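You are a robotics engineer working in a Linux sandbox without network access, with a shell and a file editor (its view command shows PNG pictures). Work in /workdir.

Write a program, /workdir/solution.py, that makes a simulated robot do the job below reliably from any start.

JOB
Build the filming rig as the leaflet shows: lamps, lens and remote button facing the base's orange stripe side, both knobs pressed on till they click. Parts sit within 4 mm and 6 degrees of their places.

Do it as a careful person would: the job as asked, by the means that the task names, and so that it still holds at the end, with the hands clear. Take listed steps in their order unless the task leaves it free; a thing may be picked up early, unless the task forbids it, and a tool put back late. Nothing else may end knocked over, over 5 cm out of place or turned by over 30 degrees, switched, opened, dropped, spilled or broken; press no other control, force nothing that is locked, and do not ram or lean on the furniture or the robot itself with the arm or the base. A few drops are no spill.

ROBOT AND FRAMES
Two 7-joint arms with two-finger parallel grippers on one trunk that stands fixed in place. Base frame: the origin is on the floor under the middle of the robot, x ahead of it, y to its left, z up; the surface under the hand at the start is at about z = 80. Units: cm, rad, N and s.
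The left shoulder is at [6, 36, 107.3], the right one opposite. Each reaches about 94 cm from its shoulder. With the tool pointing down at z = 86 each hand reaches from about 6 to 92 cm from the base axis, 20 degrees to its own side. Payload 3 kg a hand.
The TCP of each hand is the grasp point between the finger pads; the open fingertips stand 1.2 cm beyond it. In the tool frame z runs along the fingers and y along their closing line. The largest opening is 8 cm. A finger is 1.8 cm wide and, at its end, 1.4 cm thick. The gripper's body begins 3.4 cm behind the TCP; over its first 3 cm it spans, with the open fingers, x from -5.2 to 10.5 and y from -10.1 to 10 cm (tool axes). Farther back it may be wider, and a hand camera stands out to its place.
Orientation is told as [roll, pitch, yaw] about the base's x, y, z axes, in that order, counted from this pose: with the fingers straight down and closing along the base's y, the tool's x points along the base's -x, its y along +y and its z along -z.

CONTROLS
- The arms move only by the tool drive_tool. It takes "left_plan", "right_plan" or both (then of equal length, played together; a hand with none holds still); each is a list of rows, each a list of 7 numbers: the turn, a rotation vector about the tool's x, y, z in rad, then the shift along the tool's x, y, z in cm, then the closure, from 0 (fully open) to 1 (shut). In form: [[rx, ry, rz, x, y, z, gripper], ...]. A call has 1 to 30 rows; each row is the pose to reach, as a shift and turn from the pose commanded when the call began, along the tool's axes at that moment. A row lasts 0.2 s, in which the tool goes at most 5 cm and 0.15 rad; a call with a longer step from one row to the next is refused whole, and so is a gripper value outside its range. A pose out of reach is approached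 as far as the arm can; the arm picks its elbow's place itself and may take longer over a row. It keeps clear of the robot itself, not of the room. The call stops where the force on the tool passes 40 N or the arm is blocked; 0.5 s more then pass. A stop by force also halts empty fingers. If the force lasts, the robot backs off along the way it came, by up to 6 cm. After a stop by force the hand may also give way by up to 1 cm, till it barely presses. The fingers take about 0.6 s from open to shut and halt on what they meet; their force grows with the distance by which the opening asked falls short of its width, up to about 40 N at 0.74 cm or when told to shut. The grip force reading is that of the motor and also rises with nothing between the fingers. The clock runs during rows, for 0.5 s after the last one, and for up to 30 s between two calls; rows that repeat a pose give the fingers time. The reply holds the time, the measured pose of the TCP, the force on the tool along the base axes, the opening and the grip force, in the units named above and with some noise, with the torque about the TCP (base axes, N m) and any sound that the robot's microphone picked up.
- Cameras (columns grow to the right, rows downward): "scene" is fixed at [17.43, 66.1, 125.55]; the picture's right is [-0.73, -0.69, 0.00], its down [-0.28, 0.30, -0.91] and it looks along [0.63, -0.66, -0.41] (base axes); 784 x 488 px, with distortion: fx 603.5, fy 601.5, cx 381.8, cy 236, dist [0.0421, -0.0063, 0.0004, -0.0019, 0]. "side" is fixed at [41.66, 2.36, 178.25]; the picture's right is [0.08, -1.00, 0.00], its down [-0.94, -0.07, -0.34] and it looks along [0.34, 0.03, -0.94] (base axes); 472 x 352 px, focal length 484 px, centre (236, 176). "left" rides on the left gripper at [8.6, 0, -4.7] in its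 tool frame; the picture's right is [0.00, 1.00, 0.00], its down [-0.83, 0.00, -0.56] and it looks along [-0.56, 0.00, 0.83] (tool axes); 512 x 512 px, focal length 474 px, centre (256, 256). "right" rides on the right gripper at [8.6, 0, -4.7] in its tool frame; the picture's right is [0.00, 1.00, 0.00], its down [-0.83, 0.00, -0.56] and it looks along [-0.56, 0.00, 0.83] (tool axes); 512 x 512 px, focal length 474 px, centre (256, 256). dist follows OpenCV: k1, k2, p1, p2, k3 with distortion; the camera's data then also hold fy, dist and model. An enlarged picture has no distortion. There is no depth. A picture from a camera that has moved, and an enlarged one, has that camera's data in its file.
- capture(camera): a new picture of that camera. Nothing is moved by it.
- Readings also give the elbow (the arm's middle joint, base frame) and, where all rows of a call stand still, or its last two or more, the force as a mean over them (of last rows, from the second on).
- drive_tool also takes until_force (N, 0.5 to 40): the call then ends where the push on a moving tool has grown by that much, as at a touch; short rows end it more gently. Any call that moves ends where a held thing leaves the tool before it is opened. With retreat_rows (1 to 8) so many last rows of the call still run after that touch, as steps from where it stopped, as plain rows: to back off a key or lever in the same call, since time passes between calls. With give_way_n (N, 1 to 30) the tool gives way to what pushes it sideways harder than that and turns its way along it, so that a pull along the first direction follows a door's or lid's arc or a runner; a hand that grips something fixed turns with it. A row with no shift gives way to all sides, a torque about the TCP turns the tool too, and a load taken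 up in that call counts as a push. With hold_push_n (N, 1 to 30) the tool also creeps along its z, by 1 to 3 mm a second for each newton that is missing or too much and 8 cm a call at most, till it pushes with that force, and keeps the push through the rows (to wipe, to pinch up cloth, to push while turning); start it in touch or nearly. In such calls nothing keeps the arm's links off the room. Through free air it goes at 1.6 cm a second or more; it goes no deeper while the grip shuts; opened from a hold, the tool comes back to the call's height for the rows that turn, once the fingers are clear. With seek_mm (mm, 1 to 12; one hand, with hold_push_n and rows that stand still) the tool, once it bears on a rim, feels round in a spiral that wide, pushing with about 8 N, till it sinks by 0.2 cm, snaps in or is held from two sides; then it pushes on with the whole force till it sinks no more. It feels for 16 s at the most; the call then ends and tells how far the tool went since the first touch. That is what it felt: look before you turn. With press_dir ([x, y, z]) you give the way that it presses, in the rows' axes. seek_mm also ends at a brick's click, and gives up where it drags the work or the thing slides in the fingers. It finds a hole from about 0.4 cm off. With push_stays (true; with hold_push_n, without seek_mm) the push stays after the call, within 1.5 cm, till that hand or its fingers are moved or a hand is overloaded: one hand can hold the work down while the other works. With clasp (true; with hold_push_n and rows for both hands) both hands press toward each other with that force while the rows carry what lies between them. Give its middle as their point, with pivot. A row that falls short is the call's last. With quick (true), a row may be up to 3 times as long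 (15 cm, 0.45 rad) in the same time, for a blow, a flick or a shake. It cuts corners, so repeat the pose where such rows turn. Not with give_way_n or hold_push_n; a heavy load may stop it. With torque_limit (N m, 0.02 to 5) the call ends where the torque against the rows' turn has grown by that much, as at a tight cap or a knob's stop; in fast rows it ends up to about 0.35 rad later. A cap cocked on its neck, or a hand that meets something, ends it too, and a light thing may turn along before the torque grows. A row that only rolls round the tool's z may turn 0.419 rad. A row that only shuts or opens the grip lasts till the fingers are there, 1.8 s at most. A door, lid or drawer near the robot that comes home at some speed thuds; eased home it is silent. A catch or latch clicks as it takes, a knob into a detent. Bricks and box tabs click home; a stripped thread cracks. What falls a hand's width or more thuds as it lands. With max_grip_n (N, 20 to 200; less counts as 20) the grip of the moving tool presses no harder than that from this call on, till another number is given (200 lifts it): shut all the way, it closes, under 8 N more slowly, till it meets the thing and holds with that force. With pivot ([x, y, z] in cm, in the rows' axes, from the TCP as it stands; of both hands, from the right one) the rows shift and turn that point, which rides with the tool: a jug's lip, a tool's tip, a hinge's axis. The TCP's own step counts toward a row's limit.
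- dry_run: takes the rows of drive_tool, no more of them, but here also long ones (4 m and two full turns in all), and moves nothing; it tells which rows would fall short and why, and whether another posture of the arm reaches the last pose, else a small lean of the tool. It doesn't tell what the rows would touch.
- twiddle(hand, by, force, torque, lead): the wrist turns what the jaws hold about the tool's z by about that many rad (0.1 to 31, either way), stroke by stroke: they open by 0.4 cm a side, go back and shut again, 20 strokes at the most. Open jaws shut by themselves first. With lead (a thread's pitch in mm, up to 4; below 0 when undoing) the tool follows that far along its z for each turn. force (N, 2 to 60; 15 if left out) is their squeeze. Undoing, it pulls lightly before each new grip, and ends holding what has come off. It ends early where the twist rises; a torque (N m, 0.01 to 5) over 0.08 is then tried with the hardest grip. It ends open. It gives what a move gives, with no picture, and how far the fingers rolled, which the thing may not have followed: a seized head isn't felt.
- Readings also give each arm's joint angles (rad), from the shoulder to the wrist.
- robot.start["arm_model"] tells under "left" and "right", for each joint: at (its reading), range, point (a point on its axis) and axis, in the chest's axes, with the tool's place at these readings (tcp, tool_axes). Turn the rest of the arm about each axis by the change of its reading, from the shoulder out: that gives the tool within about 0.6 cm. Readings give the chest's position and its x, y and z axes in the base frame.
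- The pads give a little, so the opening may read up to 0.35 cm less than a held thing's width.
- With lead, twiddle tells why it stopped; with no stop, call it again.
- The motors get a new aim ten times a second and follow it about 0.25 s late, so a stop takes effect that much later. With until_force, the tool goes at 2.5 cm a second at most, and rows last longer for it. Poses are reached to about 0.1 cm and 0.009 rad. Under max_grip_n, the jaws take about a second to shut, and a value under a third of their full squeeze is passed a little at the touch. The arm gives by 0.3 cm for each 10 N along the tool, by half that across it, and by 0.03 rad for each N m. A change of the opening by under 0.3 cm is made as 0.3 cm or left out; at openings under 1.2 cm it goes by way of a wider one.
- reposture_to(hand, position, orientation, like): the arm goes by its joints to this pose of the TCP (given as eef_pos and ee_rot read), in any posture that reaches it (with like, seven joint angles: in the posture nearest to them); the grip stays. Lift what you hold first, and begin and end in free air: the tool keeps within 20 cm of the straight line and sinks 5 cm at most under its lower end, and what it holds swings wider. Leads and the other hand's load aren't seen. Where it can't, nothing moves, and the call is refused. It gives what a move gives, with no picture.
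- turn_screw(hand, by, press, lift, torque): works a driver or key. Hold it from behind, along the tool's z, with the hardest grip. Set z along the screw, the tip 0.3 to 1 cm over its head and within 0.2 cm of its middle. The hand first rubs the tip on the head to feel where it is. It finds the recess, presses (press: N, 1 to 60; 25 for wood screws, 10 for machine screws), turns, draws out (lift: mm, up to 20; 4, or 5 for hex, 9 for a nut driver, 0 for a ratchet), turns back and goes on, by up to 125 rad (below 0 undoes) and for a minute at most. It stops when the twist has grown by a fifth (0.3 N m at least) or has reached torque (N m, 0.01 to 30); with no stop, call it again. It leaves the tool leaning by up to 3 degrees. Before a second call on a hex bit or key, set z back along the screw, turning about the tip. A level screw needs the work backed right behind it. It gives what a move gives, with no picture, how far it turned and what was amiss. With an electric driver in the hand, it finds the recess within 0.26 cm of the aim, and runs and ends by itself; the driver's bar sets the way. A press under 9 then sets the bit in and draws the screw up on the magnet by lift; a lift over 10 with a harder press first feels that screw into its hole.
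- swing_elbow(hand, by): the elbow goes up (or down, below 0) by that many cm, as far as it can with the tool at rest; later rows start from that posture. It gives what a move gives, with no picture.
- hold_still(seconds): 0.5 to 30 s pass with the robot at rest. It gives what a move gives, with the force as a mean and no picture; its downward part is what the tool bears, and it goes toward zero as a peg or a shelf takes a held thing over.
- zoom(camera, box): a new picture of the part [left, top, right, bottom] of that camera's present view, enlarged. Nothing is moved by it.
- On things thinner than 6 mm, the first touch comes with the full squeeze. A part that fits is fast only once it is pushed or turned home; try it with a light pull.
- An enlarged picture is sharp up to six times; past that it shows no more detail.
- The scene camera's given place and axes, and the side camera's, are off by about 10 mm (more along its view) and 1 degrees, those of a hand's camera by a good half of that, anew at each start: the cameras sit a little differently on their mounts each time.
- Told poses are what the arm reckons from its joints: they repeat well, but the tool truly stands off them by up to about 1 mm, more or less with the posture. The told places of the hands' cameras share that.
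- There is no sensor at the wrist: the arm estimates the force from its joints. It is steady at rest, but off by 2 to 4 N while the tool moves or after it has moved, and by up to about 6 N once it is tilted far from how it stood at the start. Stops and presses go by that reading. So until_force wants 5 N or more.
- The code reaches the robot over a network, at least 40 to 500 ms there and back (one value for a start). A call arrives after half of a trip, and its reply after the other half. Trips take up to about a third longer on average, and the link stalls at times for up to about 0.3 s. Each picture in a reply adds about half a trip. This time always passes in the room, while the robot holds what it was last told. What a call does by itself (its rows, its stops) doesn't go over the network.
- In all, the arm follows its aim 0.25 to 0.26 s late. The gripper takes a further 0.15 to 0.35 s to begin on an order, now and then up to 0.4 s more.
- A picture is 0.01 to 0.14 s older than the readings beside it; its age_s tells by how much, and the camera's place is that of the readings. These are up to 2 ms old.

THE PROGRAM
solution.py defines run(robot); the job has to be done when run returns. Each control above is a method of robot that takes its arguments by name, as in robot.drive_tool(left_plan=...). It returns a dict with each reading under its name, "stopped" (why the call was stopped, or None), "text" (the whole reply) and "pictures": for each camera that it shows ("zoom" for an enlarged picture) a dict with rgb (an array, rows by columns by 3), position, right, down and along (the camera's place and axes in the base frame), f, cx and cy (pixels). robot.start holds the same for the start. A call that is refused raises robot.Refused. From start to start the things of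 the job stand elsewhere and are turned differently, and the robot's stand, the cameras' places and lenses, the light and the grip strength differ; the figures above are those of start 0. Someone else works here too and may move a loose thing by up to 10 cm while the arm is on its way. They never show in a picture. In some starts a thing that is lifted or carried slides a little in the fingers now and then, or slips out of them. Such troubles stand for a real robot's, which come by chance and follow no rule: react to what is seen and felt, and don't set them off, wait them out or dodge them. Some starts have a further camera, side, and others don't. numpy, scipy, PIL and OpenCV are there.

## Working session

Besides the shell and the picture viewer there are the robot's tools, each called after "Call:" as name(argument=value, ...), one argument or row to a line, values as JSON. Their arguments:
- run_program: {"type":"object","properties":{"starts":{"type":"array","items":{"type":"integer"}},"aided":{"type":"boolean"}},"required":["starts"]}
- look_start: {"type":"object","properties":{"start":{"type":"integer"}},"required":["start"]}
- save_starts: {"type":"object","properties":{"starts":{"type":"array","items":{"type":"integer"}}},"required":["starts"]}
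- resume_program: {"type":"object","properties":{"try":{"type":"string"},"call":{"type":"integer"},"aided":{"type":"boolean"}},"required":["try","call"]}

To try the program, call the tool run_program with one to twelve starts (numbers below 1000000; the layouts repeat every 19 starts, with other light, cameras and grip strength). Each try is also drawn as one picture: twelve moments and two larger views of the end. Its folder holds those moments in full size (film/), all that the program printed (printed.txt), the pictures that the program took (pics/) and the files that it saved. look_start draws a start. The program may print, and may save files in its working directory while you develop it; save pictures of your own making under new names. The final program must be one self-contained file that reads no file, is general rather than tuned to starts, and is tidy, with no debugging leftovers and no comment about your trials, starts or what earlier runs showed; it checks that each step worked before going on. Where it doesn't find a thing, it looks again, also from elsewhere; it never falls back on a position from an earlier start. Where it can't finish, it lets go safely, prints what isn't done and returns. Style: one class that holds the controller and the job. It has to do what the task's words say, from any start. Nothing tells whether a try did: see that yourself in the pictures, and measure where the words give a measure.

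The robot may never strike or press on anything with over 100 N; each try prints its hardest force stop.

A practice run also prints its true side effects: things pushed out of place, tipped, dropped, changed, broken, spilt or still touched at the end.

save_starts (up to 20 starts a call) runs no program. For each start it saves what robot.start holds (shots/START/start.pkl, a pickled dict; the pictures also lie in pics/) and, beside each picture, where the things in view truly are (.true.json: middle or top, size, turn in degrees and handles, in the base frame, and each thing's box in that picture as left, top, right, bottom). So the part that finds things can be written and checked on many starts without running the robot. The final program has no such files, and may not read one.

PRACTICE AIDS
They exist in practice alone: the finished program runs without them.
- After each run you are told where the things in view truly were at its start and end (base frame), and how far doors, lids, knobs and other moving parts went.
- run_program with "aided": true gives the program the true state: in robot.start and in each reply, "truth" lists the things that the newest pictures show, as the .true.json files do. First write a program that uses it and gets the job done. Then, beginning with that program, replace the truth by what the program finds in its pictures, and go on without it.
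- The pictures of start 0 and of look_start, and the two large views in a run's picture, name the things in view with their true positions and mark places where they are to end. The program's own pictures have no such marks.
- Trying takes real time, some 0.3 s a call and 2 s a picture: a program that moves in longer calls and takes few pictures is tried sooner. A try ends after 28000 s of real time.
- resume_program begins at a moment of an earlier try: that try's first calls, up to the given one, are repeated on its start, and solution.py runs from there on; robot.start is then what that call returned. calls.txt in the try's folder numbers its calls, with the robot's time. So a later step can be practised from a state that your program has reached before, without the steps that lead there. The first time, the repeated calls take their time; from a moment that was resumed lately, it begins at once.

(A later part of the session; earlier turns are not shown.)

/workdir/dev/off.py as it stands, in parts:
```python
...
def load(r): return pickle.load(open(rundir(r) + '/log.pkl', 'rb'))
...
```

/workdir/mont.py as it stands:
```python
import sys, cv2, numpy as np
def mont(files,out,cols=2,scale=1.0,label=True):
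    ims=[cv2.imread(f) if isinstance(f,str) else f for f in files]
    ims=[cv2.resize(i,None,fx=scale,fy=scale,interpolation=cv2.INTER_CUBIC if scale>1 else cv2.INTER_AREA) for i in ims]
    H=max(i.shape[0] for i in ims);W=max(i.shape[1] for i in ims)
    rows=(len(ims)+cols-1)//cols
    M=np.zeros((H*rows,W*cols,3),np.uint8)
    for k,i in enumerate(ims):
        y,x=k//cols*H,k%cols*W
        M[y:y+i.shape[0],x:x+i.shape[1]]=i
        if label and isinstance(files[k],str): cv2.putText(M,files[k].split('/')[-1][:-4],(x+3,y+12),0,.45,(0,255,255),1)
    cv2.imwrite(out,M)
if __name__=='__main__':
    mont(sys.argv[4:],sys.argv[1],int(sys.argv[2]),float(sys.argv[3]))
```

```bash
cd /workdir && cat src/c_vision.py; cat dev/kin.py; cat dev/off.py
```

```text
# ---------------------------------------------------------------- vision

RANDOM = np.random.default_rng(0)
OUTLOOKS = unit(RANDOM.standard_normal((300, 3)))
RESTS = turn(np.pi / 2 * np.array([0 * X, X, -X, Y, -Y, 2 * X]))
UPRIGHT, FLAT, ASKEW = RESTS[:1], RESTS[[0, 0, *range(6)]], frame(Rotation.random(500, 0).as_matrix())
DRIFT = doubt(0.04, 0.002)


def picture_from(data):
    """Prepares a picture: its gradient less the soft shading, the distance to edges by direction, and its colours."""
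    soft = cv2.GaussianBlur(data['rgb'].astype(np.float32), (0, 0), 0.8)
    unruled = np.sqrt(np.minimum(cv2.morphologyEx(soft, cv2.MORPH_CLOSE, np.ones((5, 5))), 1.13 * soft) + 20)
    slope = np.array([cv2.Sobel(unruled, cv2.CV_32F, *order, scale=2.75) for order in ((1, 0), (0, 1))])
    shading = np.array([cv2.GaussianBlur(g, (0, 0), 4) for g in slope])
    gx, gy = slope * np.clip(1 - (slope * shading).sum(0) / ((slope ** 2).sum(0) + 1e-6), 0, 1)
    size = np.hypot(gx, gy)
    grain = float(np.median(size.max(2)))
    dx, dy = (np.take_along_axis(g, size.argmax(2)[..., None], 2)[..., 0] for g in (gx, gy))
    ridges = cv2.Canny(*(np.int16(100 * g) for g in (dx, dy)), 300 * grain + 70, 450 * grain + 100, L2gradient=True)
    heading = np.arctan2(dx, -dy) * 8 / np.pi
    distance = [cv2.distanceTransform(np.uint8((ridges == 0) | (np.abs((heading - k + 4) % 8 - 4) > 1.1)),
                                      cv2.DIST_L2, 3) for k in range(8)]
    red, green, blue = np.log(soft + 8).transpose(2, 0, 1)
    hue = np.array([red - green, blue - green, np.log(soft.max(2) / 100 + 0.08)])
    leeway = np.float32([0.05, 0.07, 0.2])[:, None, None]
    colours = [1 / (1 + (((hue - np.clip(hue, bounds[::2], bounds[1::2])) / leeway) ** 2).sum(0))
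               for bounds in np.float32(COLOUR_RANGES)[..., None, None]]
    framed = np.pad(np.ones(np.subtract(ridges.shape, 8), bool), 4)
    return Record(gx=gx, gy=gy, grain=grain, bold=np.uint8(size.max(2) > 9), distance=np.array(distance),
                  colours=np.array(colours), glare=0.7 * (soft.max(2) > 215), framed=framed, free=framed, fingers=[],
                  lens=np.array([[data['f'], 0, data['cx'] - 0.5], [0, data['f'], data['cy'] - 0.5], Z]), f=data['f'])


def project(picture, points):
    """Pixels and depths of points in the robot's frame."""
    rays = apply(inverse(picture.camera), points) @ picture.lens.T
    depth = np.maximum(rays[:, 2], 0.1)
    return rays[:, :2] / depth[:, None], depth


def cell(picture, column, row):
    """The index of a pixel in the flattened picture; what lies outside lands on the border, out of the frame."""
    height, width = picture.free.shape
    return np.int32(np.clip(row + 0.5, 0, height - 1)) * width + np.int32(np.clip(column + 0.5, 0, width - 1))


def shown(picture, points, others=()):
    """Which points does the picture show, given the other things that may stand in between?"""
    clear = picture.framed.take(cell(picture, *project(picture, points)[0].T))
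    eye, target = picture.camera[:3, 3], points.mean(0) if len(points) else 0 * X
    for other in (*picture.fingers, *others):
        local = inverse(other.pose)
        aside = norm(np.cross(apply(other.pose, other.form.middle) - eye, unit(target - eye)))
        if clear.any() and aside < norm(other.form.half) + norm(points - target).max():
            clear[clear] = ~hidden(apply(local, points[clear]), apply(local, eye), other.form.solids).any(1)
    return clear


def steps_across(picture, points, tangents, reach):
    """Looks across edge samples, within reach, for the strongest steps in brightness or colour.

    Gives how each sample's offset grows as it is moved, the pixels to a cm, and the steps' offsets and strengths.
    """
    pixels, depth = project(picture, points)
    along = unit(project(picture, points + 0.01 * tangents)[0] - pixels)
    normal, scale = along[:, ::-1] * [1, -1], picture.f / depth
    span = int(np.clip(reach * np.median(scale), 3, 40)) + 1
    grid = pixels[:, None] + np.arange(-span, span + 1)[:, None] * normal[:, None]
    grids = [np.float32(grid + k * along[:, None]) for k in (-1.5, 0, 1.5)]
    gx, gy = (sum(cv2.remap(g, at, None, cv2.INTER_LINEAR) for at in grids) / 3 for g in (picture.gx, picture.gy))
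    nx, ny = normal.T[:, :, None, None]
    step, aslant = norm(gx * nx + gy * ny), norm(gx * ny - gy * nx)
    before, middle, after = step[:, :-2], step[:, 1:-1], step[:, 2:]
    peak = np.maximum(middle - 2 * aslant[:, 1:-1] - 1.5 * picture.grain, 0) * (middle > before) * (middle >= after)
    offset = np.arange(1 - span, span) + 0.5 * (before - after) / np.minimum(before - 2 * middle + after, -1e-6)
    best = np.argsort(-peak, 1)[:, :5]
    peak, offset = np.take_along_axis(peak, best, 1), np.take_along_axis(offset, best, 1)
    push = np.c_[normal, dot(normal, picture.lens[:2, 2] - pixels) / picture.f] @ picture.camera[:3, :3].T
    return push, scale, np.where(peak > 0, offset, 0) / scale[:, None], peak / (peak + 2)


def fit(picture, form, pose, belief, others=(), reaches=(0.15, 0.08, 0.05)):
    """Draws a pose onto the picture's edges, held by the belief's pose and covariance. None if too little shows.

    A seventh unknown lets the form swell a little, so that its apparent size isn't trusted beyond its known size.
    """
    stiffness = np.diag(np.r_[np.zeros(6), (norm(form.half) / 0.02) ** 2])
    stiffness[:6, :6] = inverse(belief.cov)
    for reach in reaches:
        rows = edges_seen(form, apply(inverse(pose), picture.camera[:3, 3]))
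        whole, rows = rows[:, 6].sum(), rows[shown(picture, apply(pose, rows[:, :3]), others)]
        if len(rows) < 10:
            return None
        arm, tangents, outward = np.array([rows[:, :3], rows[:, 3:6], rows[:, :3] - form.middle]) @ pose[:3, :3].T
        push, scale, offsets, strengths = steps_across(picture, arm + pose[:3, 3], tangents, 1.5 * reach)
        slopes = np.c_[push, np.cross(arm, push), dot(outward, push)]
        strain, change = np.r_[difference(pose, belief.pose), 0], np.zeros(7)
        for tightness in (1, 0.85, 0.7, 0.6, 0.5):
            width = np.maximum(reach * tightness, 1.4 / scale)[:, None]
            votes = strengths / (1 + (2 * (offsets - (slopes @ change)[:, None]) / width) ** 2) ** 2
            best = np.arange(len(rows)), votes.argmax(1)
            weights = votes[best] * rows[:, 6] / (0.03 ** 2 + (0.7 / scale) ** 2)
            information = slopes.T @ (slopes * weights[:, None]) + stiffness
            change = np.linalg.solve(information, slopes.T @ (weights * offsets[best]) - stiffness @ strain)
        pose = nudge(pose, change)
    misses = (offsets - (slopes @ change)[:, None]) / np.maximum(0.06, 1.3 / scale)[:, None]
    edge = np.average((np.minimum(2 * strengths, 1) / (1 + misses ** 4)).max(1), weights=rows[:, 6])
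    quality, strain = edge * colour_match(picture, form, pose, others), difference(pose, belief.pose)
    return Record(form=form, pose=pose, cov=inverse(information)[:6, :6], share=rows[:, 6].sum() / whole,
                  quality=quality,
                  evidence=rows[:, 6].sum() * (quality - 0.3) - 0.3 * strain @ stiffness[:6, :6] @ strain)


def colour_match(picture, form, pose, others):
    """How well the faces in view have their colours, from 0.1 to 1; small marks weigh more than their area."""
    skin = skin_seen(form, apply(inverse(pose), picture.camera[:3, 3]))
    skin = skin[shown(picture, apply(pose, skin[:, :3]), others)]
    colours, cells = np.int32(skin[:, 3]), cell(picture, *project(picture, apply(pose, skin[:, :3]))[0].T)
    weights = skin[:, 4] / (np.bincount(colours, skin[:, 4])[colours] + 3) ** 0.3
    matched = np.maximum(picture.colours.take(colours * picture.free.size + cells), picture.glare.take(cells)) @ weights
    return 0.1 + 0.9 * (matched + 0.2) / (weights.sum() + 0.4)


def aspects(form):
    """For each outlook: 40 edge points, the same a little along their edges, and 20 skin points; and their colours."""
    def thinned(rows, count):
        total = np.cumsum(rows[:, -1]) / rows[:, -1].sum()
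        return rows[np.searchsorted(total, (np.arange(count) + 0.5) / count)]

    if form.aspects is None:
        eyes = form.middle + 30 * OUTLOOKS
        edges = np.array([thinned(edges_seen(form, eye), 40) for eye in eyes])
        skin = np.array([thinned(skin_seen(form, eye), 20) for eye in eyes])
        points = np.concatenate([edges[..., :3], edges[..., :3] + 0.05 * edges[..., 3:6], skin[..., :3]], 1)
        form.aspects = np.float32(np.insert(points, 3, 1, 2).transpose(0, 2, 1).copy()), np.int32(skin[..., 3])
    return form.aspects


def likeness(picture, form, poses, slack):
    """A quick score, from 0 to 1, of how well each pose matches the picture to within slack (cm)."""
    if len(poses) > 1000:
        return np.concatenate([likeness(picture, form, half, slack) for half in np.array_split(poses, 2)])
    points, colours = aspects(form)
    relative = inverse(picture.camera) @ poses
    outlook = (np.float32(inverse(relative)[:, :3, 3] - form.middle) @ np.float32(OUTLOOKS.T)).argmax(1)
    column, row, depth = (np.float32(picture.lens @ relative[:, :3]) @ points[outlook]).transpose(1, 0, 2)
    depth = np.maximum(depth, 1)
    column, row = column / depth, row / depth
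    cells = cell(picture, column, row)
    free = picture.free.take(cells)
    heading = np.int32(np.arctan2(row[:, 40:80] - row[:, :40], column[:, 40:80] - column[:, :40]) * 8 / np.pi + 8.5) & 7
    miss = picture.distance.take(heading * picture.free.size + cells[:, :40]) / (1 + slack * picture.f / depth[:, :40])
    colour = picture.colours.take(colours[outlook] * picture.free.size + cells[:, 80:])
    return (np.where(free[:, :40], 1 / (1 + miss * miss), 0.35).mean(1)
            * (0.2 + 0.8 * np.where(free[:, 80:], colour, 0.5).mean(1)))


def distinct(form, poses, scores, count, gap):
    """The best poses, none within gap of a better one."""
    marks, scores, chosen = apply(poses, form.middle + np.diag(form.half)), np.array(scores), []
    while len(chosen) < count and scores.max() > 0:
        chosen.append(scores.argmax())
        scores[norm(marks - marks[chosen[-1]]).max(1) < gap] = 0
    return poses[chosen]


def home_in(pictures, form, poses, step, count):
    """Climbs from the likeliest poses by random nudges of covariance step. Returns the distinct tops, best first."""
    poses = distinct(form, poses, sum(likeness(p, form, poses, 0.25) for p in pictures), count, 0.4)
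    for size, slack in ((1, 0.2), (0.7, 0.14), (0.45, 0.1), (0.25, 0.05)):
        changes = size * RANDOM.standard_normal((len(poses), 70, 6)) @ np.linalg.cholesky(step).T
        changes[:, 0] = 0
        trials = nudge(poses[:, None], changes)
        scores = sum(likeness(p, form, trials.reshape(-1, 4, 4), slack) for p in pictures).reshape(len(poses), -1)
        poses = trials[np.arange(len(poses)), scores.argmax(1)]
    return distinct(form, poses, scores.max(1), count, 0.15)


def observe(picture, form, belief, others=()):
    """The best fit of a form near where it is believed to be, or None if too little of that place shows."""
    first = fit(picture, form, belief.pose, belief, others, (0.3, 0.15, 0.08, 0.05))
    if first is None:
        return None
    poses = nudge(belief.pose, 1.3 * RANDOM.standard_normal((1500, 6)) @ np.linalg.cholesky(belief.cov).T)
    fits = [fit(picture, form, pose, belief, others) for pose in home_in([picture], form, poses, belief.cov / 6, 8)[:3]]
    return max(filter(None, [first, *fits]), key=lambda found: found.evidence)


def inside(thing, points, margin=0.0):
    local = apply(inverse(thing.pose), points)[..., None, :] - thing.form.solids[:, :3]
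    return (np.abs(local) < thing.form.solids[:, 3:] + margin).all(-1).any(-1)


def resting(form, picture, pixels, floor, rests):
    """Poses of the form in one of the rests on the floor (z), randomly turned, with its middle on these pixels."""
    count = len(pixels)
    rays = np.c_[pixels, np.ones(count)] @ (picture.camera[:3, :3] @ inverse(picture.lens)).T
    rest = rests[RANDOM.integers(len(rests), size=count)]
    drop = floor + np.abs(rest[:, 2, :3]) @ form.half - picture.camera[2, 3]
    middles = picture.camera[:3, 3] + rays * (drop / np.minimum(rays[:, 2], -0.2))[:, None]
    return shift(middles) @ turn(np.outer(RANDOM.uniform(0, 2 * np.pi, count), Z)) @ rest @ shift(-form.middle)


def silhouette(picture, pose, solids):
    """Which pixels do these boxes cover?"""
    mask = np.zeros(picture.free.shape, np.uint8)
    for solid in solids:
        pixels, depth = project(picture, apply(pose, solid[:3] + solid[3:] * CORNERS))
        if depth.min() > 1:
            cv2.fillConvexPoly(mask, cv2.convexHull(np.int32(pixels + 0.5)), 1)
    return mask > 0


def unexplained(picture, others):
    """The picture with its colours faded where it shows a part that is already known."""
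    known = np.zeros_like(picture.free)
    for other in others:
        if other.form.half.max() < 8:
            known |= silhouette(picture, other.pose, other.form.solids)
    return Record(**{**vars(picture), 'colours': picture.colours * np.float32(1 - 0.7 * known)})


def leads(picture, form, floor, rests, allowed):
    """The few spots where a picture is most like the form, among those with its colour and near a bold edge."""
    colour = np.bincount(np.int32(form.skin[:, 6])).argmax()
    reach = int(2.5 * np.median(form.half) * picture.f / (picture.camera[2, 3] - floor)) + 10
    likely = cv2.dilate(np.uint8(cv2.blur(picture.colours[colour], (5, 5)) > 0.5), np.ones((9, 9)))
    pixels = np.argwhere(likely * cv2.dilate(picture.bold, np.ones((reach, reach))) * picture.free)[:, ::-1]
    pixels = pixels[RANDOM.integers(max(len(pixels), 1), size=min(16000, 8 * len(pixels)))]
    poses = resting(form, picture, pixels, floor, rests)
    middles = poses[:, :3] @ np.r_[form.middle, 1]
    poses, middles = poses[allowed(middles)], middles[allowed(middles)]
    scores, seeds = likeness(picture, form, poses, 0.3), []
    while len(seeds) < 16 and scores.max(initial=0) > 0.2:
        seeds.append(scores.argmax())
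        scores *= np.where(norm(middles - middles[seeds[-1]]) < 2, 0.85, 1)
        scores[seeds] = 0
    if not seeds:
        return []
    poses = home_in([picture], form, poses[seeds], stride(form), 16)
    return [Record(middle=apply(pose, form.middle), score=score, picture=picture)
            for pose, score in zip(poses, likeness(picture, form, poses, 0.1))]


def stride(form):
    return doubt((0.3, 0.3, 0.2), (0.05, 0.05, 0.35 / norm(form.half[:2])), -form.middle)


def confirm(pictures, form, pose, others):
    """Refines a guess through all pictures, and sums up how well those that ought to show it bear it out."""
    place = Record(form=form, pose=pose, cov=doubt(0.25, 0.06, -form.middle), evidence=0, quality=0)
    shares = 0.2
    for picture in pictures:
        found = fit(picture, form, place.pose, place, others, (0.25, 0.12, 0.06))
        if found and found.share > 0.2:
            place.evidence += found.evidence
            place.quality += (found.quality - place.quality) * found.share / (shares + found.share)
            shares += found.share
            if found.quality > 0.35:
                place.pose, place.cov = found.pose, found.cov + DRIFT
    return place


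def best_way_round(pictures, form, poses, others):
    """The best of these poses, or of its half turns about the form's main solid, which may look much alike."""
    def best_of(guesses):
        return max((confirm(pictures, form, pose, others) for pose in guesses), key=lambda place: place.evidence)

    flips = shift(form.solids[0, :3]) @ turn(np.pi * np.array([0 * X, X, Y, Z])) @ shift(-form.solids[0, :3])
    return best_of(best_of(poses).pose @ flips)


def search(pictures, form, floor, others, rests, allowed=lambda middles: middles[:, 0] > 0):
    """Places where the pictures may show the form, best first, leaving aside the other things."""
    pictures = [unexplained(picture, others) for picture in pictures]
    spots = sorted((spot for p in pictures for spot in leads(p, form, floor, rests, allowed)), key=lambda s: -s.score)
    tried, places = [], []
    for spot in spots:
        if len(places) < 6 and spot.score > 0.65 * spots[0].score and all(norm(spot.middle - t) > 1.2 for t in tried):
            pixel, depth = project(spot.picture, spot.middle[None])
            pixels = pixel + RANDOM.standard_normal((4000, 2)) * max(0.6, form.half.max() / 8) * spot.picture.f / depth
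            views = [p for p in pictures if p.free.take(cell(p, *project(p, spot.middle[None])[0].T))]
            poses = resting(form, spot.picture, pixels, floor, rests)
            poses = home_in(views or [spot.picture], form, poses, stride(form), 16)
            places.append(best_way_round(pictures, form, poses[:2], others))
            tried += [spot.middle, apply(places[-1].pose, form.middle)]
    return sorted(places, key=lambda place: -place.evidence)


import numpy as np,pickle,time
from lib import *
st=pickle.load(open('/workdir/shots/0/start.pkl','rb'))
def skew(a): return np.array([[0,-a[2],a[1]],[a[2],0,-a[0]],[-a[1],a[0],0]])
class Arm:
    def __init__(s,h):
        m=st['arm_model'][h];s.at=np.array(m['at']);s.lim=np.array(m['range'])
        s.pt=np.array(m['point'])+[0,0,107.3];s.ax=np.array(m['axis']);s.ax/=np.linalg.norm(s.ax,axis=1)[:,None]
        s.tool=T(np.array(m['tool_axes']).T,np.array(m['tcp'])+[0,0,107.3])
    def fk(s,q):
        n=len(q);R=np.tile(np.eye(3),(n,1,1));t=np.zeros((n,3));P=[];A=[]
        for j in range(7):
            P.append(R@s.pt[j]+t);A.append(R@s.ax[j]);K=skew(s.ax[j]);d=(q[:,j]-s.at[j])[:,None,None]
            R=R@(np.eye(3)+np.sin(d)*K+(1-np.cos(d))*K@K);t=P[-1]-R@s.pt[j]
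        return R@s.tool[:3,:3],R@s.tool[:3,3]+t,np.stack(P,1),np.stack(A,1)
    def ik(s,M,it=60,margin=.1):
        q=np.tile(s.at,(len(M),1))
        for _ in range(it):
            R,p,P,A=s.fk(q)
            e=np.c_[(M[:,:3,3]-p)/30,Rot.from_matrix(M[:,:3,:3]@R.transpose(0,2,1)).as_rotvec()]
            J=np.concatenate([np.cross(A,p[:,None]-P)/30,A],2)
            n=np.linalg.norm(e,axis=1,keepdims=True)
            dq=J@np.linalg.solve(J.transpose(0,2,1)@J+1e-3*np.eye(6),(e*np.minimum(1,.3/(n+1e-9)))[...,None])
            q=np.clip(q+dq[...,0],s.lim[:,0]+margin,s.lim[:,1]-margin)
        return q,n[:,0]<.003
if __name__=='__main__':
    for h,sg in(('left',1),('right',-1)):
        a=Arm(h);print(h,a.lim.round(2).tolist())
        for z in (84,92,100):
          for o in((0,0,0),(0,-15,0),(0,-30,0),(0,-45,0),(-20*sg,0,0),(-40*sg,0,0),(0,-30,-90*sg),(0,-45,-90*sg)):
            out=[]
            for y in(36,16,5,-6,-16,-26):
                xs=np.arange(55,100,.5);M=np.array([T(rpy(*o),[x,sg*y,z]) for x in xs])
                q,ok=a.ik(M);out.append(xs[ok].max() if ok.any() else 0)
            print(z,o,out)
        break
"""offline helpers: rebuild the builder from a run's log"""
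import pickle, glob, sys, types, os
sys.path.insert(0,'/workdir')
import numpy as np, cv2
np.set_printoptions(precision=3, suppress=True, linewidth=200)
G = {}
exec(''.join(open(f).read() for f in sorted(glob.glob('/workdir/src/[a-e]_*.py'))), G)
globals().update({k: v for k, v in G.items() if not k.startswith('__')})
from mont import mont
def rundir(r):
    return r if os.path.isdir(r) else sorted(glob.glob(f'/workdir/runs/*{r}'))[-1]
def load(r): return pickle.load(open(rundir(r) + '/log.pkl', 'rb'))
def builder(state):
    b = RigBuilder.__new__(RigBuilder)
    b.floor = state['floor']; b.failed_moves = []; b.mirages = []; b.rig = {}; b.things = []
    for t in state['things']:
        st = next((s for s in STEPS if s.name == t['step']), None)
        b.things.append(Record(kind=t['kind'], form=SHAPES[t['kind']], pose=t['pose'], cov=t['cov'], lost=t['lost'], step=st))
        if st: b.rig[st.name] = b.things[-1]
        if t['kind'] == 'base': b.rig['base'] = b.things[-1]
    b.racks = [t for t in b.things if t.kind.endswith('rack')]
    b.hands = [Record(**h) for h in state['hands']]
    for h in b.hands: h.load = b.things[h.load] if isinstance(h.load, int) and h.load is not None and h.load is not False else None
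    if state['mat'] is not None:
        b.mat = Record(form=SHAPES['mat'], pose=state['mat'], lost=False)
        b.room = [b.mat, *surroundings(b.mat.pose)]
    b.working = b.hands[0]
    return b
def pic(e, hands=None):
    d = dict(e['data']); d['rgb'] = cv2.imdecode(d['jpg'], 1)
    p = picture_from(d); p.rgb = d['rgb']
    h = Record(**next(h for h in (hands or e['state']['hands']) if h['name'] == e['cam']))
    p.hand, p.opening = h, e['width']
    p.tool = RigBuilder.camera_pose(d) @ inverse(h.mount); p.camera = p.tool @ h.eye
    return RigBuilder.located(p)
def draw(p, items, z=2, others=()):
    im = cv2.resize(p.rgb[..., ::-1].copy(), None, fx=z, fy=z, interpolation=cv2.INTER_CUBIC)
    for form, pose, col in items:
        rows = edges_seen(form, apply(inverse(pose), p.camera[:3, 3]))
        pts = apply(pose, rows[:, :3]); pts = pts[shown(p, pts, others)] if len(pts) else pts
        for u, v in project(p, pts)[0] if len(pts) else []:
            cv2.circle(im, (int(((u + .5) * z - .5) * 16), int(((v + .5) * z - .5) * 16)), 14, col, -1, cv2.LINE_AA, 4)
    return im
def show(r, idx, out, z=1.5, cols=2, crop=None, marks=True):
    L = load(r); ims = []
    for i in idx:
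        e = L['log'][i]; p = pic(e, L['end']['hands']); items = []
        for f in e['fits'] if marks else []:
            if f['pose'] is not None and f['kind'] in SHAPES: items.append((SHAPES[f['kind']], f['pose'], (255, 0, 255) if f['q'] > .45 else (255, 0, 0)))
        im = draw(p, items, z)
        if crop: im = im[int(crop[1] * z):int(crop[3] * z), int(crop[0] * z):int(crop[2] * z)].copy()
        cv2.putText(im, str(i), (5, 20), 0, .7, (255, 255, 0), 2); ims.append(im)
    mont(ims, out, cols, 1)
if __name__ == '__main__':
    a = sys.argv
    show(a[1], [int(x) for x in a[2].split()], a[3], float(a[4]) if len(a) > 4 else 1.5, int(a[5]) if len(a) > 5 else 2, [int(x) for x in a[6].split()] if len(a) > 6 and a[6] else None, len(a) <= 7)
```

```bash
cd /workdir && ls runs | tail -12; grep -nE "PLAN|DONE|EXC in [^a]|FOUND|INSPECT|dry" runs/014_start0/trace.txt | cut -c1-260 | head -60
```

```text
013_start15
013_start18
013_start3
014_start0
014_start13
014_start14
014_start18
014_start2
014_start3
014_start4
014_start6
015_start6
48:[  80.4 c28] PLAN microphone left cost 1.0 w1.8  [0.  0.  5.9] [-3. -6.] -25 2.7 -> [-4. -6.] -30 9.8 cpu 0.2
72:[ 104.0 c42] DONE microphone [ 0.06 -0.04 -0.03] [-0.3 -0.5 -0. ] abs [74.78 10.55 85.73] [-0.2 -0.6  0. ]
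74:[ 108.1 c44] PLAN remote right cost 1.1 w3  [0.  0.  4.2] [-1. -1.] 0 15.1 -> [ 0. -0.] 0 3.4 cpu 0.2
98:[ 128.1 c58] DONE remote [ 0.03 -0.03  0.04] [ 0.2 -0.6  0.2] abs [74.7  -0.63 84.71] [ 0.1 -0.7  0.1]
99:[ 128.1 c59] PLAN windshield right cost 1.5 w3.4  [0.  0.  3.3] [13. -7.] 60 5.3 -> [  7. -14.] 30 2.8 cpu 0.1
125:[ 152.3 c73] DONE windshield [-0.01  0.04 -0.04] [ 0.6 -0.6  0. ] abs [74.68 10.69 88.65] [ 0.4 -0.8 -0.1]
127:[ 157.2 c75] PLAN right post left cost 1.9 w1.58  [0.  0.  9.3] [  0. -24.] 0 25.9 -> [ -0. -24.] 0 3.1 cpu 0.5
161:[ 239.4 c98] EXC in insert RuntimeError('the long post does not go into its seat')
165:[ 241.0 c100] PLAN right post left cost 2.7 w1.58  [-0.098 -0.001  9.141] [  1. -23.] 0 2.6 -> [  1. -24.] 0 2.7 cpu 0.1
204:[ 302.0 c119] INSPECTED open ['short post', 'left post', 'cradle'] lost []
206:[ 302.0 c120] PLAN short post left cost 1.2 w1.58  [0.  0.  5.9] [ 0. -7.] 0 14.8 -> [-7. -0.] -90 2.2 cpu 0.3
230:[ 327.0 c134] DONE short post [-0.02 -0.17 -0.07] [-0.7  0.  -0.4] abs [79.17  4.94 85.54] [-0.7 -0.1 -0.4]
231:[ 327.0 c135] PLAN left post left cost 0.5 w1.58  [0.  0.  9.3] [0. 0.] 1 6.4 -> [-0. -0.] 0 4.7 cpu 0.2
255:[ 348.3 c149] DONE left post [ 0.04 -0.03  0.03] [-0.  -0.3  0.3] abs [79.15 16.   87.68] [-0.1 -0.5  0.3]
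256:[ 348.3 c150] dry left hand would fall short: row 4, 5, 6, 7, 8 (row 4: joint 7 at its end (1 is at the shoulder); short by 0.9 cm and 0.768 rad; another posture of the arm reaches the last pose)
257:[ 348.3 c151] dry left hand would fall short: row 4, 5, 6, 7, 8 (row 4: joint 7 at its end (1 is at the shoulder); short by 0.9 cm and 0.768 rad; another posture of the arm reaches the last pose)
258:[ 348.3 c152] dry left hand would fall short: row 5, 6, 7, 8, 9 (row 5: the arm is stretched; short by 3.4 cm and 3.979 rad; another posture of the arm reaches the last pose)
259:[ 348.3 c153] dry left hand would fall short: row 5, 6, 7, 8, 9 (row 5: the arm is stretched; short by 3.4 cm and 3.927 rad; another posture of the arm reaches the last pose)
260:[ 348.3 c154] dry left hand would fall short: row 4, 5, 6, 7, 8 (row 4: joint 7 at its end (1 is at the shoulder); short by 0.9 cm and 0.768 rad; another posture of the arm reaches the last pose)
261:[ 348.3 c155] dry left hand would fall short: row 4, 5, 6, 7, 8 (row 4: joint 7 at its end (1 is at the shoulder); short by 0.9 cm and 0.768 rad; another posture of the arm reaches the last pose)
262:[ 348.3 c156] dry left hand would fall short: row 4, 5, 6, 7, 8 (row 4: joint 7 at its end (1 is at the shoulder); short by 0.9 cm and 0.768 rad; another posture of the arm reaches the last pose)
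263:[ 348.3 c157] dry left hand would fall short: row 4, 5, 6, 7, 8 (row 4: joint 7 at its end (1 is at the shoulder); short by 0.9 cm and 0.768 rad; another posture of the arm reaches the last pose)
264:[ 348.3 c158] dry left hand would fall short: row 5, 6, 7, 8, 9 (row 5: the arm is stretched; short by 3.4 cm and 3.979 rad; another posture of the arm reaches the last pose)
265:[ 348.3 c159] dry left hand would fall short: row 5, 6, 7, 8, 9 (row 5: the arm is stretched; short by 3.4 cm and 3.979 rad; another posture of the arm reaches the last pose)
266:[ 348.3 c160] dry left hand would fall short: row 5, 6, 7, 8, 9 (row 5: the arm is stretched; short by 3.4 cm and 3.979 rad; another posture of the arm reaches the last pose)
267:[ 348.3 c161] dry left hand would fall short: row 5, 6, 7, 8, 9 (row 5: the arm is stretched; short by 3.4 cm and 3.979 rad; another posture of the arm reaches the last pose)
268:[ 348.3 c162] dry left hand would fall short: row 5, 6, 7, 8, 9 (row 5: the arm is stretched; short by 3.0 cm and 3.473 rad; another posture of the arm reaches the last pose)
269:[ 348.3 c163] dry left hand would fall short: row 5, 6, 7, 8, 9 (row 5: the arm is stretched; short by 3.0 cm and 3.473 rad; another posture of the arm reaches the last pose)
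270:[ 348.3 c164] dry left hand would fall short: row 5, 6, 7, 8, 9 (row 5: the arm is stretched; short by 3.0 cm and 3.473 rad; another posture of the arm reaches the last pose)
271:[ 348.3 c165] dry left hand would fall short: row 5, 6, 7, 8, 9 (row 5: the arm is stretched; short by 3.0 cm and 3.473 rad; another posture of the arm reaches the last pose)
272:[ 348.3 c166] dry left hand would fall short: row 5, 6, 7, 8, 9 (row 5: the arm is stretched; short by 3.0 cm and 3.473 rad; another posture of the arm reaches the last pose)
273:[ 348.3 c167] dry left hand would fall short: row 5, 6, 7, 8, 9 (row 5: the arm is stretched; short by 3.0 cm and 3.473 rad; another posture of the arm reaches the last pose)
274:[ 348.3 c168] dry left hand would fall short: row 5, 6, 7, 8 (row 5: the arm is stretched; short by 3.4 cm and 3.979 rad; another posture of the arm reaches the last pose)
275:[ 348.3 c169] dry left hand would fall short: row 5, 6, 7, 8 (row 5: the arm is stretched; short by 3.4 cm and 3.979 rad; another posture of the arm reaches the last pose)
276:[ 348.3 c170] dry left hand would fall short: row 4, 5, 6, 7 (row 4: joint 7 at its end (1 is at the shoulder); short by 0.9 cm and 0.768 rad; another posture of the arm reaches the last pose)
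277:[ 348.3 c171] dry left hand would fall short: row 4, 5, 6, 7 (row 4: joint 7 at its end (1 is at the shoulder); short by 0.9 cm and 0.768 rad; another posture of the arm reaches the last pose)
278:[ 348.3 c172] dry left hand would fall short: row 5, 6, 7, 8 (row 5: the arm is stretched; short by 3.4 cm and 3.927 rad; another posture of the arm reaches the last pose)
279:[ 348.3 c173] dry left hand would fall short: row 5, 6, 7, 8 (row 5: the arm is stretched; short by 3.4 cm and 3.979 rad; another posture of the arm reaches the last pose)
280:[ 348.3 c174] dry left hand would fall short: row 4, 5, 6, 7 (row 4: joint 7 at its end (1 is at the shoulder); short by 0.9 cm and 0.768 rad; another posture of the arm reaches the last pose)
281:[ 348.3 c175] dry left hand would fall short: row 4, 5, 6, 7 (row 4: joint 7 at its end (1 is at the shoulder); short by 0.9 cm and 0.768 rad; another posture of the arm reaches the last pose)
282:[ 348.3 c176] dry left hand would fall short: row 5, 6, 7, 8 (row 5: the arm is stretched; short by 3.0 cm and 3.473 rad; another posture of the arm reaches the last pose)
283:[ 348.3 c177] dry left hand would fall short: row 5, 6, 7, 8 (row 5: the arm is stretched; short by 3.0 cm and 3.473 rad; another posture of the arm reaches the last pose)
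284:[ 348.3 c178] dry left hand would fall short: row 5, 6, 7, 8 (row 5: the arm is stretched; short by 3.4 cm and 3.927 rad; another posture of the arm reaches the last pose)
285:[ 348.3 c179] dry left hand would fall short: row 5, 6, 7, 8 (row 5: the arm is stretched; short by 3.4 cm and 3.979 rad; another posture of the arm reaches the last pose)
286:[ 348.3 c179] EXC in plan RuntimeError('no grasp brings the cradle to its place')
305:[ 362.0 c184] INSPECTED open ['cradle', 'camera', 'right lamp'] lost []
307:[ 362.0 c185] dry left hand would fall short: row 5, 6, 7, 8, 9, 10 (row 5: joint 7 at its end (1 is at the shoulder); short by 2.1 cm and 1.466 rad; another posture of the arm reaches the last pose)
308:[ 362.0 c186] dry left hand would fall short: row 5, 6, 7, 8, 9, 10 (row 5: joint 7 at its end (1 is at the shoulder); short by 2.1 cm and 1.466 rad; another posture of the arm reaches the last pose)
309:[ 362.0 c187] dry left hand would fall short: row 5, 6, 7, 8, 9, 10 (row 5: joint 7 at its end (1 is at the shoulder); short by 2.1 cm and 1.449 rad; another posture of the arm reaches the last pose)
310:[ 362.0 c188] dry left hand would fall short: row 5, 6, 7, 8, 9, 10 (row 5: joint 7 at its end (1 is at the shoulder); short by 2.1 cm and 1.449 rad; another posture of the arm reaches the last pose)
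311:[ 362.0 c189] dry left hand would fall short: row 5, 6, 7, 8, 9, 10 (row 5: joint 7 at its end (1 is at the shoulder); short by 2.1 cm and 1.466 rad; another posture of the arm reaches the last pose)
312:[ 362.0 c190] dry left hand would fall short: row 5, 6, 7, 8, 9, 10 (row 5: joint 7 at its end (1 is at the shoulder); short by 2.1 cm and 1.466 rad; another posture of the arm reaches the last pose)
313:[ 362.0 c191] dry left hand would fall short: row 5, 6, 7, 8, 9, 10 (row 5: joint 7 at its end (1 is at the shoulder); short by 2.1 cm and 1.449 rad; another posture of the arm reaches the last pose)
314:[ 362.0 c192] dry left hand would fall short: row 5, 6, 7, 8, 9, 10 (row 5: joint 7 at its end (1 is at the shoulder); short by 2.1 cm and 1.449 rad; another posture of the arm reaches the last pose)
315:[ 362.0 c193] dry left hand would fall short: row 5, 6, 7, 8, 9, 10 (row 5: joint 7 at its end (1 is at the shoulder); short by 2.1 cm and 1.466 rad; another posture of the arm reaches the last pose)
316:[ 362.0 c194] dry left hand would fall short: row 5, 6, 7, 8, 9, 10 (row 5: joint 7 at its end (1 is at the shoulder); short by 2.1 cm and 1.466 rad; another posture of the arm reaches the last pose)
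317:[ 362.0 c195] dry left hand would fall short: row 5, 6, 7, 8, 9, 10 (row 5: joint 7 at its end (1 is at the shoulder); short by 2.1 cm and 1.449 rad; another posture of the arm reaches the last pose)
318:[ 362.0 c196] dry left hand would fall short: row 5, 6, 7, 8, 9, 10 (row 5: joint 7 at its end (1 is at the shoulder); short by 2.1 cm and 1.449 rad; another posture of the arm reaches the last pose)
319:[ 362.0 c197] dry left hand would fall short: row 5, 6, 7, 8, 9, 10 (row 5: joint 7 at its end (1 is at the shoulder); short by 2.0 cm and 1.361 rad; another posture of the arm reaches the last pose)
320:[ 362.0 c198] dry left hand would fall short: row 5, 6, 7, 8, 9, 10 (row 5: joint 7 at its end (1 is at the shoulder); short by 2.0 cm and 1.361 rad; another posture of the arm reaches the last pose)
```

```bash
cd /workdir && ls runs/014_start0; ls runs/014_start0/film | head -20; head -30 runs/014_start0/calls.txt | cut -c1-200
```

```text
calls.txt
film
film.png
log.pkl
pics
printed.txt
solution.py
trace.txt
00_0s.png
01_21s.png
02_80s.png
03_101s.png
04_121s.png
05_152s.png
06_192s.png
07_288s.png
08_345s.png
09_405s.png
10_508s.png
11_588s.png
1 2.2 s drive_tool
2 4.2 s drive_tool
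3 4.2 s zoom
4 6.9 s drive_tool
5 7.0 s zoom
6 14.2 s drive_tool
7 14.3 s zoom
8 18.5 s drive_tool
9 18.6 s zoom
10 21.4 s drive_tool
11 21.5 s zoom
12 25.6 s drive_tool
13 25.7 s zoom
14 28.9 s drive_tool
15 30.5 s drive_tool
16 30.6 s zoom
17 33.2 s drive_tool
18 33.3 s zoom
19 36.4 s drive_tool
20 36.4 s zoom
21 40.6 s drive_tool
22 40.7 s zoom
23 43.5 s drive_tool
24 43.6 s zoom
25 47.8 s drive_tool
26 47.9 s zoom
27 80.4 s drive_tool
28 80.5 s dry_run
29 86.2 s drive_tool
30 86.3 s zoom
```

```bash
cd /workdir && sed -n 127,204p runs/014_start0/trace.txt | cut -c1-230; cat dev/lib.py | head -30; python3 - <<'E'
import pickle
st=pickle.load(open('/workdir/shots/0/start.pkl','rb'))
import pprint
pprint.pprint(st['arm_model'],width=200)
print([k for k in st])
E
```

```text
[ 157.2 c75] PLAN right post left cost 1.9 w1.58  [0.  0.  9.3] [  0. -24.] 0 25.9 -> [ -0. -24.] 0 3.1 cpu 0.5
[ 157.2 c76] drive l 10  [64.3, 25.29, 96.46] F [1.0, 1.0, -0.5] w 3.0 
[ 159.9 c77] picture 24
[ 159.9 c77]   obs long post q0.95 s0.84 d[-0.06  0.03  0.08] [-0.   0.6  0.4] sd[0.13 0.02 0.05]
[ 159.9 c78] drive l 2  [66.44, 25.42, 92.47] F [0.7, 0.2, -2.1] w 3.0 
[ 161.7 c79] drive l 6 {'until_force': 10} [67.4, 25.42, 90.14] F [1.4, -1.8, -1.2] w 3.0 
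[ 163.4 c80] drive l 1  [67.41, 25.42, 90.14] F [1.6, -1.7, -1.2] w 1.56 
[ 164.7 c81] drive l 2  [67.43, 25.49, 92.64] F [1.4, -0.2, -2.7] w 1.56 
[ 165.7 c81] < take True
[ 165.7 c82] drive l 14  [78.93, -6.03, 98.25] F [1.2, -0.3, -1.2] w 1.56 
[ 169.1 c83] picture 25
[ 169.1 c83]   obs long post q0.91 s0.77 d[0.14 0.02 0.11] [ 0.1 -1.  -0. ] sd[0.09 0.02 0.09]
[ 169.1 c83]   obs base q0.98 s0.15 d[ 0.01 -0.07  0.05] [-0. -0.  0.] sd[0.04 0.02 0.05]
[ 169.1 c84] drive l 4  [79.04, -5.98, 94.73] F [2.6, 0.2, -0.8] w 1.56 
[ 171.2 c85] picture 26
[ 171.2 c85]   obs long post q0.90 s0.76 d[-0.04 -0.    0.05] [0.  0.1 0. ] sd[0.08 0.02 0.08]
[ 171.2 c85]   obs base q0.96 s0.17 d[ 0.04 -0.08  0.03] [ 0. -0.  0.] sd[0.03 0.02 0.03]
[ 171.2 c86] drive l 15 {'until_force': 8} [79.22, -6.07, 92.24] F [2.2, -0.4, -0.4] w 1.56 stopped in row 13 (left hand): the force on the tool changed by as muc
[ 175.0 c87] drive l 2 {'hold_push_n': 10, 'seek_mm': 3, 'press_dir': [0.38872654844651816, 0.0007772787893017594, 0.9213528457494115]} [79.01, -5.97, 92.16] F [2.3, -2.2, 6.8] w 1.56  the left tool went since the first touch: [-0
[ 192.2 c88] drive l 3  [79.0, -5.87, 93.99] F [2.4, -3.5, -2.9] w 1.56 
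[ 193.4 c89] drive l 3  [79.14, -5.94, 93.99] F [0.9, -3.6, -2.9] w 1.56 
[ 194.6 c90] picture 27
[ 194.6 c90]   obs long post q0.86 s0.76 d[ 0.01 -0.1   0.01] [-0.6 -0.1  0.1] sd[0.09 0.02 0.09]
[ 194.6 c90]   obs base q0.98 s0.16 d[-0.   -0.02 -0.  ] [ 0. -0.  0.] sd[0.03 0.02 0.04]
[ 194.6 c91] drive l 15 {'until_force': 8} [79.2, -5.94, 92.2] F [-0.7, -1.0, -1.8] w 1.56 stopped in row 10 (left hand): the force on the tool changed by as muc
[ 198.1 c92] drive l 2 {'hold_push_n': 10, 'seek_mm': 4, 'press_dir': [0.37734590780329197, 0.0026636827408221342, 0.9260685561330566]} [79.4, -5.83, 92.06] F [-4.1, -6.3, 6.7] w 1.56  the left tool went since the first touch: [0.
[ 215.2 c93] drive l 3  [79.45, -5.78, 93.82] F [-0.3, -6.2, -2.2] w 1.56 
[ 216.4 c94] drive l 3  [79.3, -5.93, 93.87] F [-1.3, -3.1, -2.3] w 1.56 
[ 217.6 c95] picture 28
[ 217.6 c95]   obs long post q0.90 s0.76 d[-0.16 -0.08 -0.01] [-0.5  0.8  0. ] sd[0.09 0.02 0.09]
[ 217.6 c95]   obs base q0.97 s0.16 d[ 0.    0.03 -0.01] [-0. -0.  0.] sd[0.04 0.02 0.04]
[ 217.6 c96] drive l 15 {'until_force': 8} [79.35, -5.94, 92.07] F [1.0, -2.3, 0.0] w 1.56 stopped in row 11 (left hand): the force on the tool changed by as muc
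[ 221.0 c97] drive l 2 {'hold_push_n': 10, 'seek_mm': 6, 'press_dir': [0.3917617879220753, -0.007760573294576514, 0.9200339531920746]} [79.36, -5.79, 91.96] F [-0.8, -3.1, 7.3] w 1.56  the left tool went since the first touch: [0.
[ 238.2 c98] drive l 3  [79.33, -5.75, 93.99] F [1.3, -3.4, -2.5] w 1.56 
[ 239.4 c98] EXC in insert RuntimeError('the long post does not go into its seat')
[ 239.4 c98] EXC in advance RuntimeError('the long post does not go into its seat')
[ 239.4 c99] drive l 5 {'until_force': 20} [79.33, -5.57, 96.09] F [1.5, -1.0, -1.9] w 1.56 
[ 241.0 c99] < recover 
[ 241.0 c100] PLAN right post left cost 2.7 w1.58  [-0.098 -0.001  9.141] [  1. -23.] 0 2.6 -> [  1. -24.] 0 2.7 cpu 0.1
[ 241.0 c101] drive l 3  [79.22, -5.89, 97.62] F [1.4, -0.9, -0.8] w 1.56 
[ 242.4 c102] picture 29
[ 242.4 c102]   obs long post q0.84 s0.76 d[-0.1   0.06  0.  ] [0.4 0.6 0. ] sd[0.1  0.02 0.12]
[ 242.4 c102]   obs base q0.97 s0.15 d[-0.    0.03  0.01] [ 0. -0.  0.] sd[0.04 0.02 0.05]
[ 242.4 c103] drive l 4  [79.17, -5.98, 94.39] F [1.7, -1.5, -2.9] w 1.56 
[ 244.5 c104] picture 30
[ 244.5 c104]   obs long post q0.86 s0.76 d[0.02 0.02 0.01] [ 0.1 -0.1 -0. ] sd[0.1  0.02 0.11]
[ 244.5 c104]   obs base q0.97 s0.16 d[0.03 0.03 0.01] [-0.   0.   0.1] sd[0.04 0.02 0.04]
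[ 244.5 c105] drive l 15 {'until_force': 8} [79.2, -6.07, 94.09] F [1.8, -0.1, -1.4] w 1.56 stopped in row 3 (left hand): the force on the tool changed by as much
[ 246.4 c106] drive l 2 {'hold_push_n': 10, 'seek_mm': 3, 'press_dir': [0.41282911938913747, -0.018716208839340297, 0.9106161769434309]} [78.99, -6.16, 91.89] F [6.9, 0.1, 6.6] w 1.56  the left tool went since the first touch: [-0
[ 265.0 c107] drive l 3  [78.84, -6.16, 94.18] F [3.9, 0.9, -0.6] w 1.56 
[ 266.1 c108] drive l 3  [79.06, -6.11, 94.19] F [2.2, -1.1, 0.4] w 1.56 
[ 267.3 c109] picture 31
[ 267.3 c109]   obs long post q0.87 s0.76 d[-0.24  0.03 -0.04] [ 0.2  1.5 -0. ] sd[0.09 0.02 0.09]
[ 267.3 c109]   obs base q0.98 s0.13 d[-0.02  0.   -0.02] [-0.  0. -0.] sd[0.04 0.02 0.04]
[ 267.3 c110] drive l 15 {'until_force': 8} [79.35, -6.15, 91.9] F [-1.0, -1.1, 1.4] w 1.56 stopped in row 12 (left hand): the force on the tool changed by as muc
[ 271.0 c111] drive l 2 {'hold_push_n': 10, 'seek_mm': 4, 'press_dir': [0.38347111831614533, -0.01717618338870472, 0.9233931341208691]} [79.32, -5.88, 91.77] F [-5.2, -4.1, 6.1] w 1.56  the left tool went since the first touch: [-
[ 288.2 c111] < insert True
[ 288.2 c112] drive l 1  [79.32, -5.88, 91.77] F [0.2, -0.1, -0.3] w 2.74 
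[ 289.8 c113] drive l 6  [76.84, -5.62, 97.66] F [1.1, -0.6, -2.1] w 2.74 
[ 291.6 c114] picture 32
[ 291.6 c114]   obs base q0.96 s0.17 d[-0.01 -0.    0.01] [ 0. -0.  0.] sd[0.02 0.02 0.03]
[ 291.6 c114]   obs long post q0.73 s0.87 d[ 0.02 -0.05  0.66] [0.4 0.1 0.4] sd[0.07 0.03 0.05]
[ 291.6 c114] EXC in advance RuntimeError('the long post does not seem to be in its seat')
[ 291.6 c115] drive l 9 {'until_force': 20} [75.28, -5.66, 101.4] F [1.0, -0.3, 0.0] w 2.74 
[ 295.0 c116] drive l 11  [69.98, 19.76, 113.65] F [0.6, -1.4, -1.5] w 7.94 
[ 297.8 c117] picture 33
[ 297.8 c118] drive l 16  [66.66, -7.18, 113.62] F [1.5, 0.9, -1.6] w 7.94 
[ 302.0 c119] picture 34
[ 302.0 c119]   obs base q0.72 s0.78 d[ 0.06  0.04 -0.07] [-0.  -0.  -0.1] sd[0.02 0.02 0.04]
[ 302.0 c119]   obs base q0.75 s0.72 d[-0.04 -0.07 -0.07] [0. 0. 0.] sd[0.02 0.02 0.04]
[ 302.0 c119]   obs remote q0.83 s0.75 d[0.01 0.   0.01] [-0.4  0.7 -0.5] sd[0.04 0.08 0.08]
[ 302.0 c119]   obs remote q0.89 s0.75 d[-0.02  0.    0.  ] [ 0.3 -0.3  0.4] sd[0.06 0.06 0.09]
[ 302.0 c119]   obs windshield q0.99 s1.00 d[-0.   -0.01  0.04] [0.1 0.8 0. ] sd[0.04 0.05 0.08]
[ 302.0 c119]   obs windshield q0.99 s1.00 d[-0.06 -0.03 -0.01] [-0.3  0.3  0. ] sd[0.04 0.06 0.07]
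[ 302.0 c119]   obs long post q0.33 s0.82 d[ 0.03  0.01 -0.  ] [ 0.2 -0.   0.1] sd[0.07 0.09 0.09]
[ 302.0 c119]   obs long post q0.65 s0.75 d[ 0.37  0.26 -0.86] [-0.7 -3.6  0.1] sd[0.12 0.25 0.26]
[ 302.0 c119]   obs long post q0.79 s0.75 d[ 0.08 -0.24 -0.04] [ 1.4 -0.3  0.1] sd[0.08 0.05 0.09]
[ 302.0 c119] INSPECTED open ['short post', 'left post', 'cradle'] lost []
import numpy as np, pickle, cv2
from scipy.spatial.transform import Rotation as Rot
R0=np.diag([-1.,1,-1])
def T(R=np.eye(3),p=(0,0,0)):
    M=np.eye(4);M[:3,:3]=R;M[:3,3]=p;return M
def rpy(r,p,y): return Rot.from_euler('xyz',[r,p,y],degrees=True).as_matrix()@R0
def inv(M): return T(M[:3,:3].T,-M[:3,:3].T@M[:3,3])
CAM=T(np.array([[0,1,0],[-.8264,0,-.563],[-.563,0,.8264]]).T,[8.6,0,-4.7])
class Bot:
    def __init__(s,robot):
        s.r=robot;s.last=robot.start;s.grip={'left':0.,'right':0.};s.log=[]
    def pose(s,h):
        return T(Rot.from_euler('xyz',s.last[h+'_ee_rot']).as_matrix()@R0,s.last[h+'_eef_pos'])
    def rows(s,h,way,speed=4.5,turn=.14,grip=None):
        A=s.pose(h);Ai=inv(A);out=[];P=A
        g=s.grip[h] if grip is None else grip
        for B in way:
            rv=Rot.from_matrix(P[:3,:3].T@B[:3,:3]).as_rotvec()
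            n=max(1,int(np.ceil(max(np.linalg.norm(B[:3,3]-P[:3,3])/speed,np.linalg.norm(rv)/turn))))
            for k in range(1,n+1):
                M=Ai@T(P[:3,:3]@Rot.from_rotvec(rv*k/n).as_matrix(),P[:3,3]+(B[:3,3]-P[:3,3])*k/n)
                out.append([*Rot.from_matrix(M[:3,:3]).as_rotvec(),*M[:3,3],g])
            P=B
        return [[float(v) for v in r] for r in out]
    def move(s,h,*way,speed=4.5,grip=None,verbose=False,**kw):
        if grip is not None: s.grip[h]=grip
        for B in way:
            while True:
                rows=s.rows(h,[B],speed)
                s.last=s.r.drive_tool(**{h+'_plan':rows[:30]},**kw)
{'left': {'at': [-0.01257, -0.11938, -0.00471, 2.06263, 0.00017, 1.1973, -0.01763],
          'axis': [[0.0, 0.0, -1.0], [-0.0126, 0.9999, 0.0], [0.1191, 0.0015, -0.9929], [-0.0173, 0.9999, -0.0006], [-0.9313, -0.0159, 0.3639], [-0.0174, 0.9999, -0.0007], [-0.001, 0.0007, 1.0]],
          'point': [[6.0, 36.0, 0.0], [6.0, 36.0, 0.0], [2.24, 35.95, 31.38], [10.43, 36.1, 32.36], [49.19, 36.76, 26.07], [49.19, 36.76, 26.07], [58.0, 36.91, 15.38]],
          'range': [[-2.86234, 2.86234], [-1.72788, 1.72788], [-2.86234, 2.86234], [0.10472, 3.03687], [-2.86234, 2.86234], [-0.57596, 3.12414], [-3.64774, 2.07694]],
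          'slides': [False, False, False, False, False, False, False],
          'tcp': [58.01, 36.9, 5.38],
          'tool_axes': [[-1.0, 0.0002, -0.001], [0.0002, 1.0, -0.0007], [0.001, -0.0007, -1.0]]},
 'right': {'at': [0.17052, -0.04451, 0.08273, 1.99858, 0.00384, 1.18735, 0.25168],
           'axis': [[0.0, 0.0, 1.0], [-0.1697, 0.9855, 0.0], [-0.0438, -0.0075, 0.999], [-0.2505, 0.9681, -0.0037], [0.8981, 0.231, -0.3741], [-0.2491, 0.9685, -0.0001], [0.0, -0.0001, -1.0]],
           'point': [[6.0, -36.0, 0.0], [6.0, -36.0, 0.0], [4.62, -36.24, 31.57], [12.59, -34.17, 31.93], [50.06, -24.5, 25.22], [50.06, -24.5, 25.22], [58.59, -22.31, 14.52]],
           'range': [[-2.86234, 2.86234], [-1.72788, 1.72788], [-2.86234, 2.86234], [0.10472, 3.03687], [-2.86234, 2.86234], [-0.57596, 3.12414], [-3.64774, 2.07694]],
           'slides': [False, False, False, False, False, False, False],
           'tcp': [58.59, -22.31, 4.52],
           'tool_axes': [[-1.0, -0.0001, 0.0], [-0.0001, 1.0, -0.0001], [0.0, -0.0001, -1.0]]}}
['stopped', 'text', 'time_s', 'left_eef_pos', 'left_ee_rot', 'left_contact_force', 'left_torque', 'left_grip_width', 'left_gripper_force', 'left_joint angles', 'left_elbow', 'right_eef_pos', 'right_ee_rot', 'right_contact_force', 'right_torque', 'right_grip_width', 'right_gripper_force', 'right_joint angles', 'right_elbow', 'chest position', 'chest axes', 'pictures', 'arm_model']
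```

```bash
cd /workdir && cat runs/014_start0/printed.txt | head -30; python3 dev/off.py 014_start0 "26 28 31 32 33 34" /tmp/a.png 1.3 3
```

```text
Setback: the long post does not go into its seat.
Setback: the long post does not seem to be in its seat.
Setback: no grasp brings the cradle to its place.
Setback: no grasp brings the cradle to its place.
Setback: no grasp brings the cradle to its place.
Setback: no grasp brings the cradle to its place.
Setback: no grasp brings the cradle to its place.
Setback: no grasp brings the cradle to its place.
Setback: no grasp brings the cradle to its place.
Setback: no grasp brings the cradle to its place.
Setback: no grasp brings the cradle to its place.
Setback: no grasp brings the cradle to its place.
Setback: no grasp brings the cradle to its place.
Setback: no grasp brings the cradle to its place.
Setback: no grasp brings the cradle to its place.
Setback: no grasp brings the cradle to its place.
Stopped: too many setbacks.
Not done: cradle, camera, right lamp, left lamp, right battery, left battery, orange filter, blue filter, right knob, left knob.
time 587.6 done 6
```

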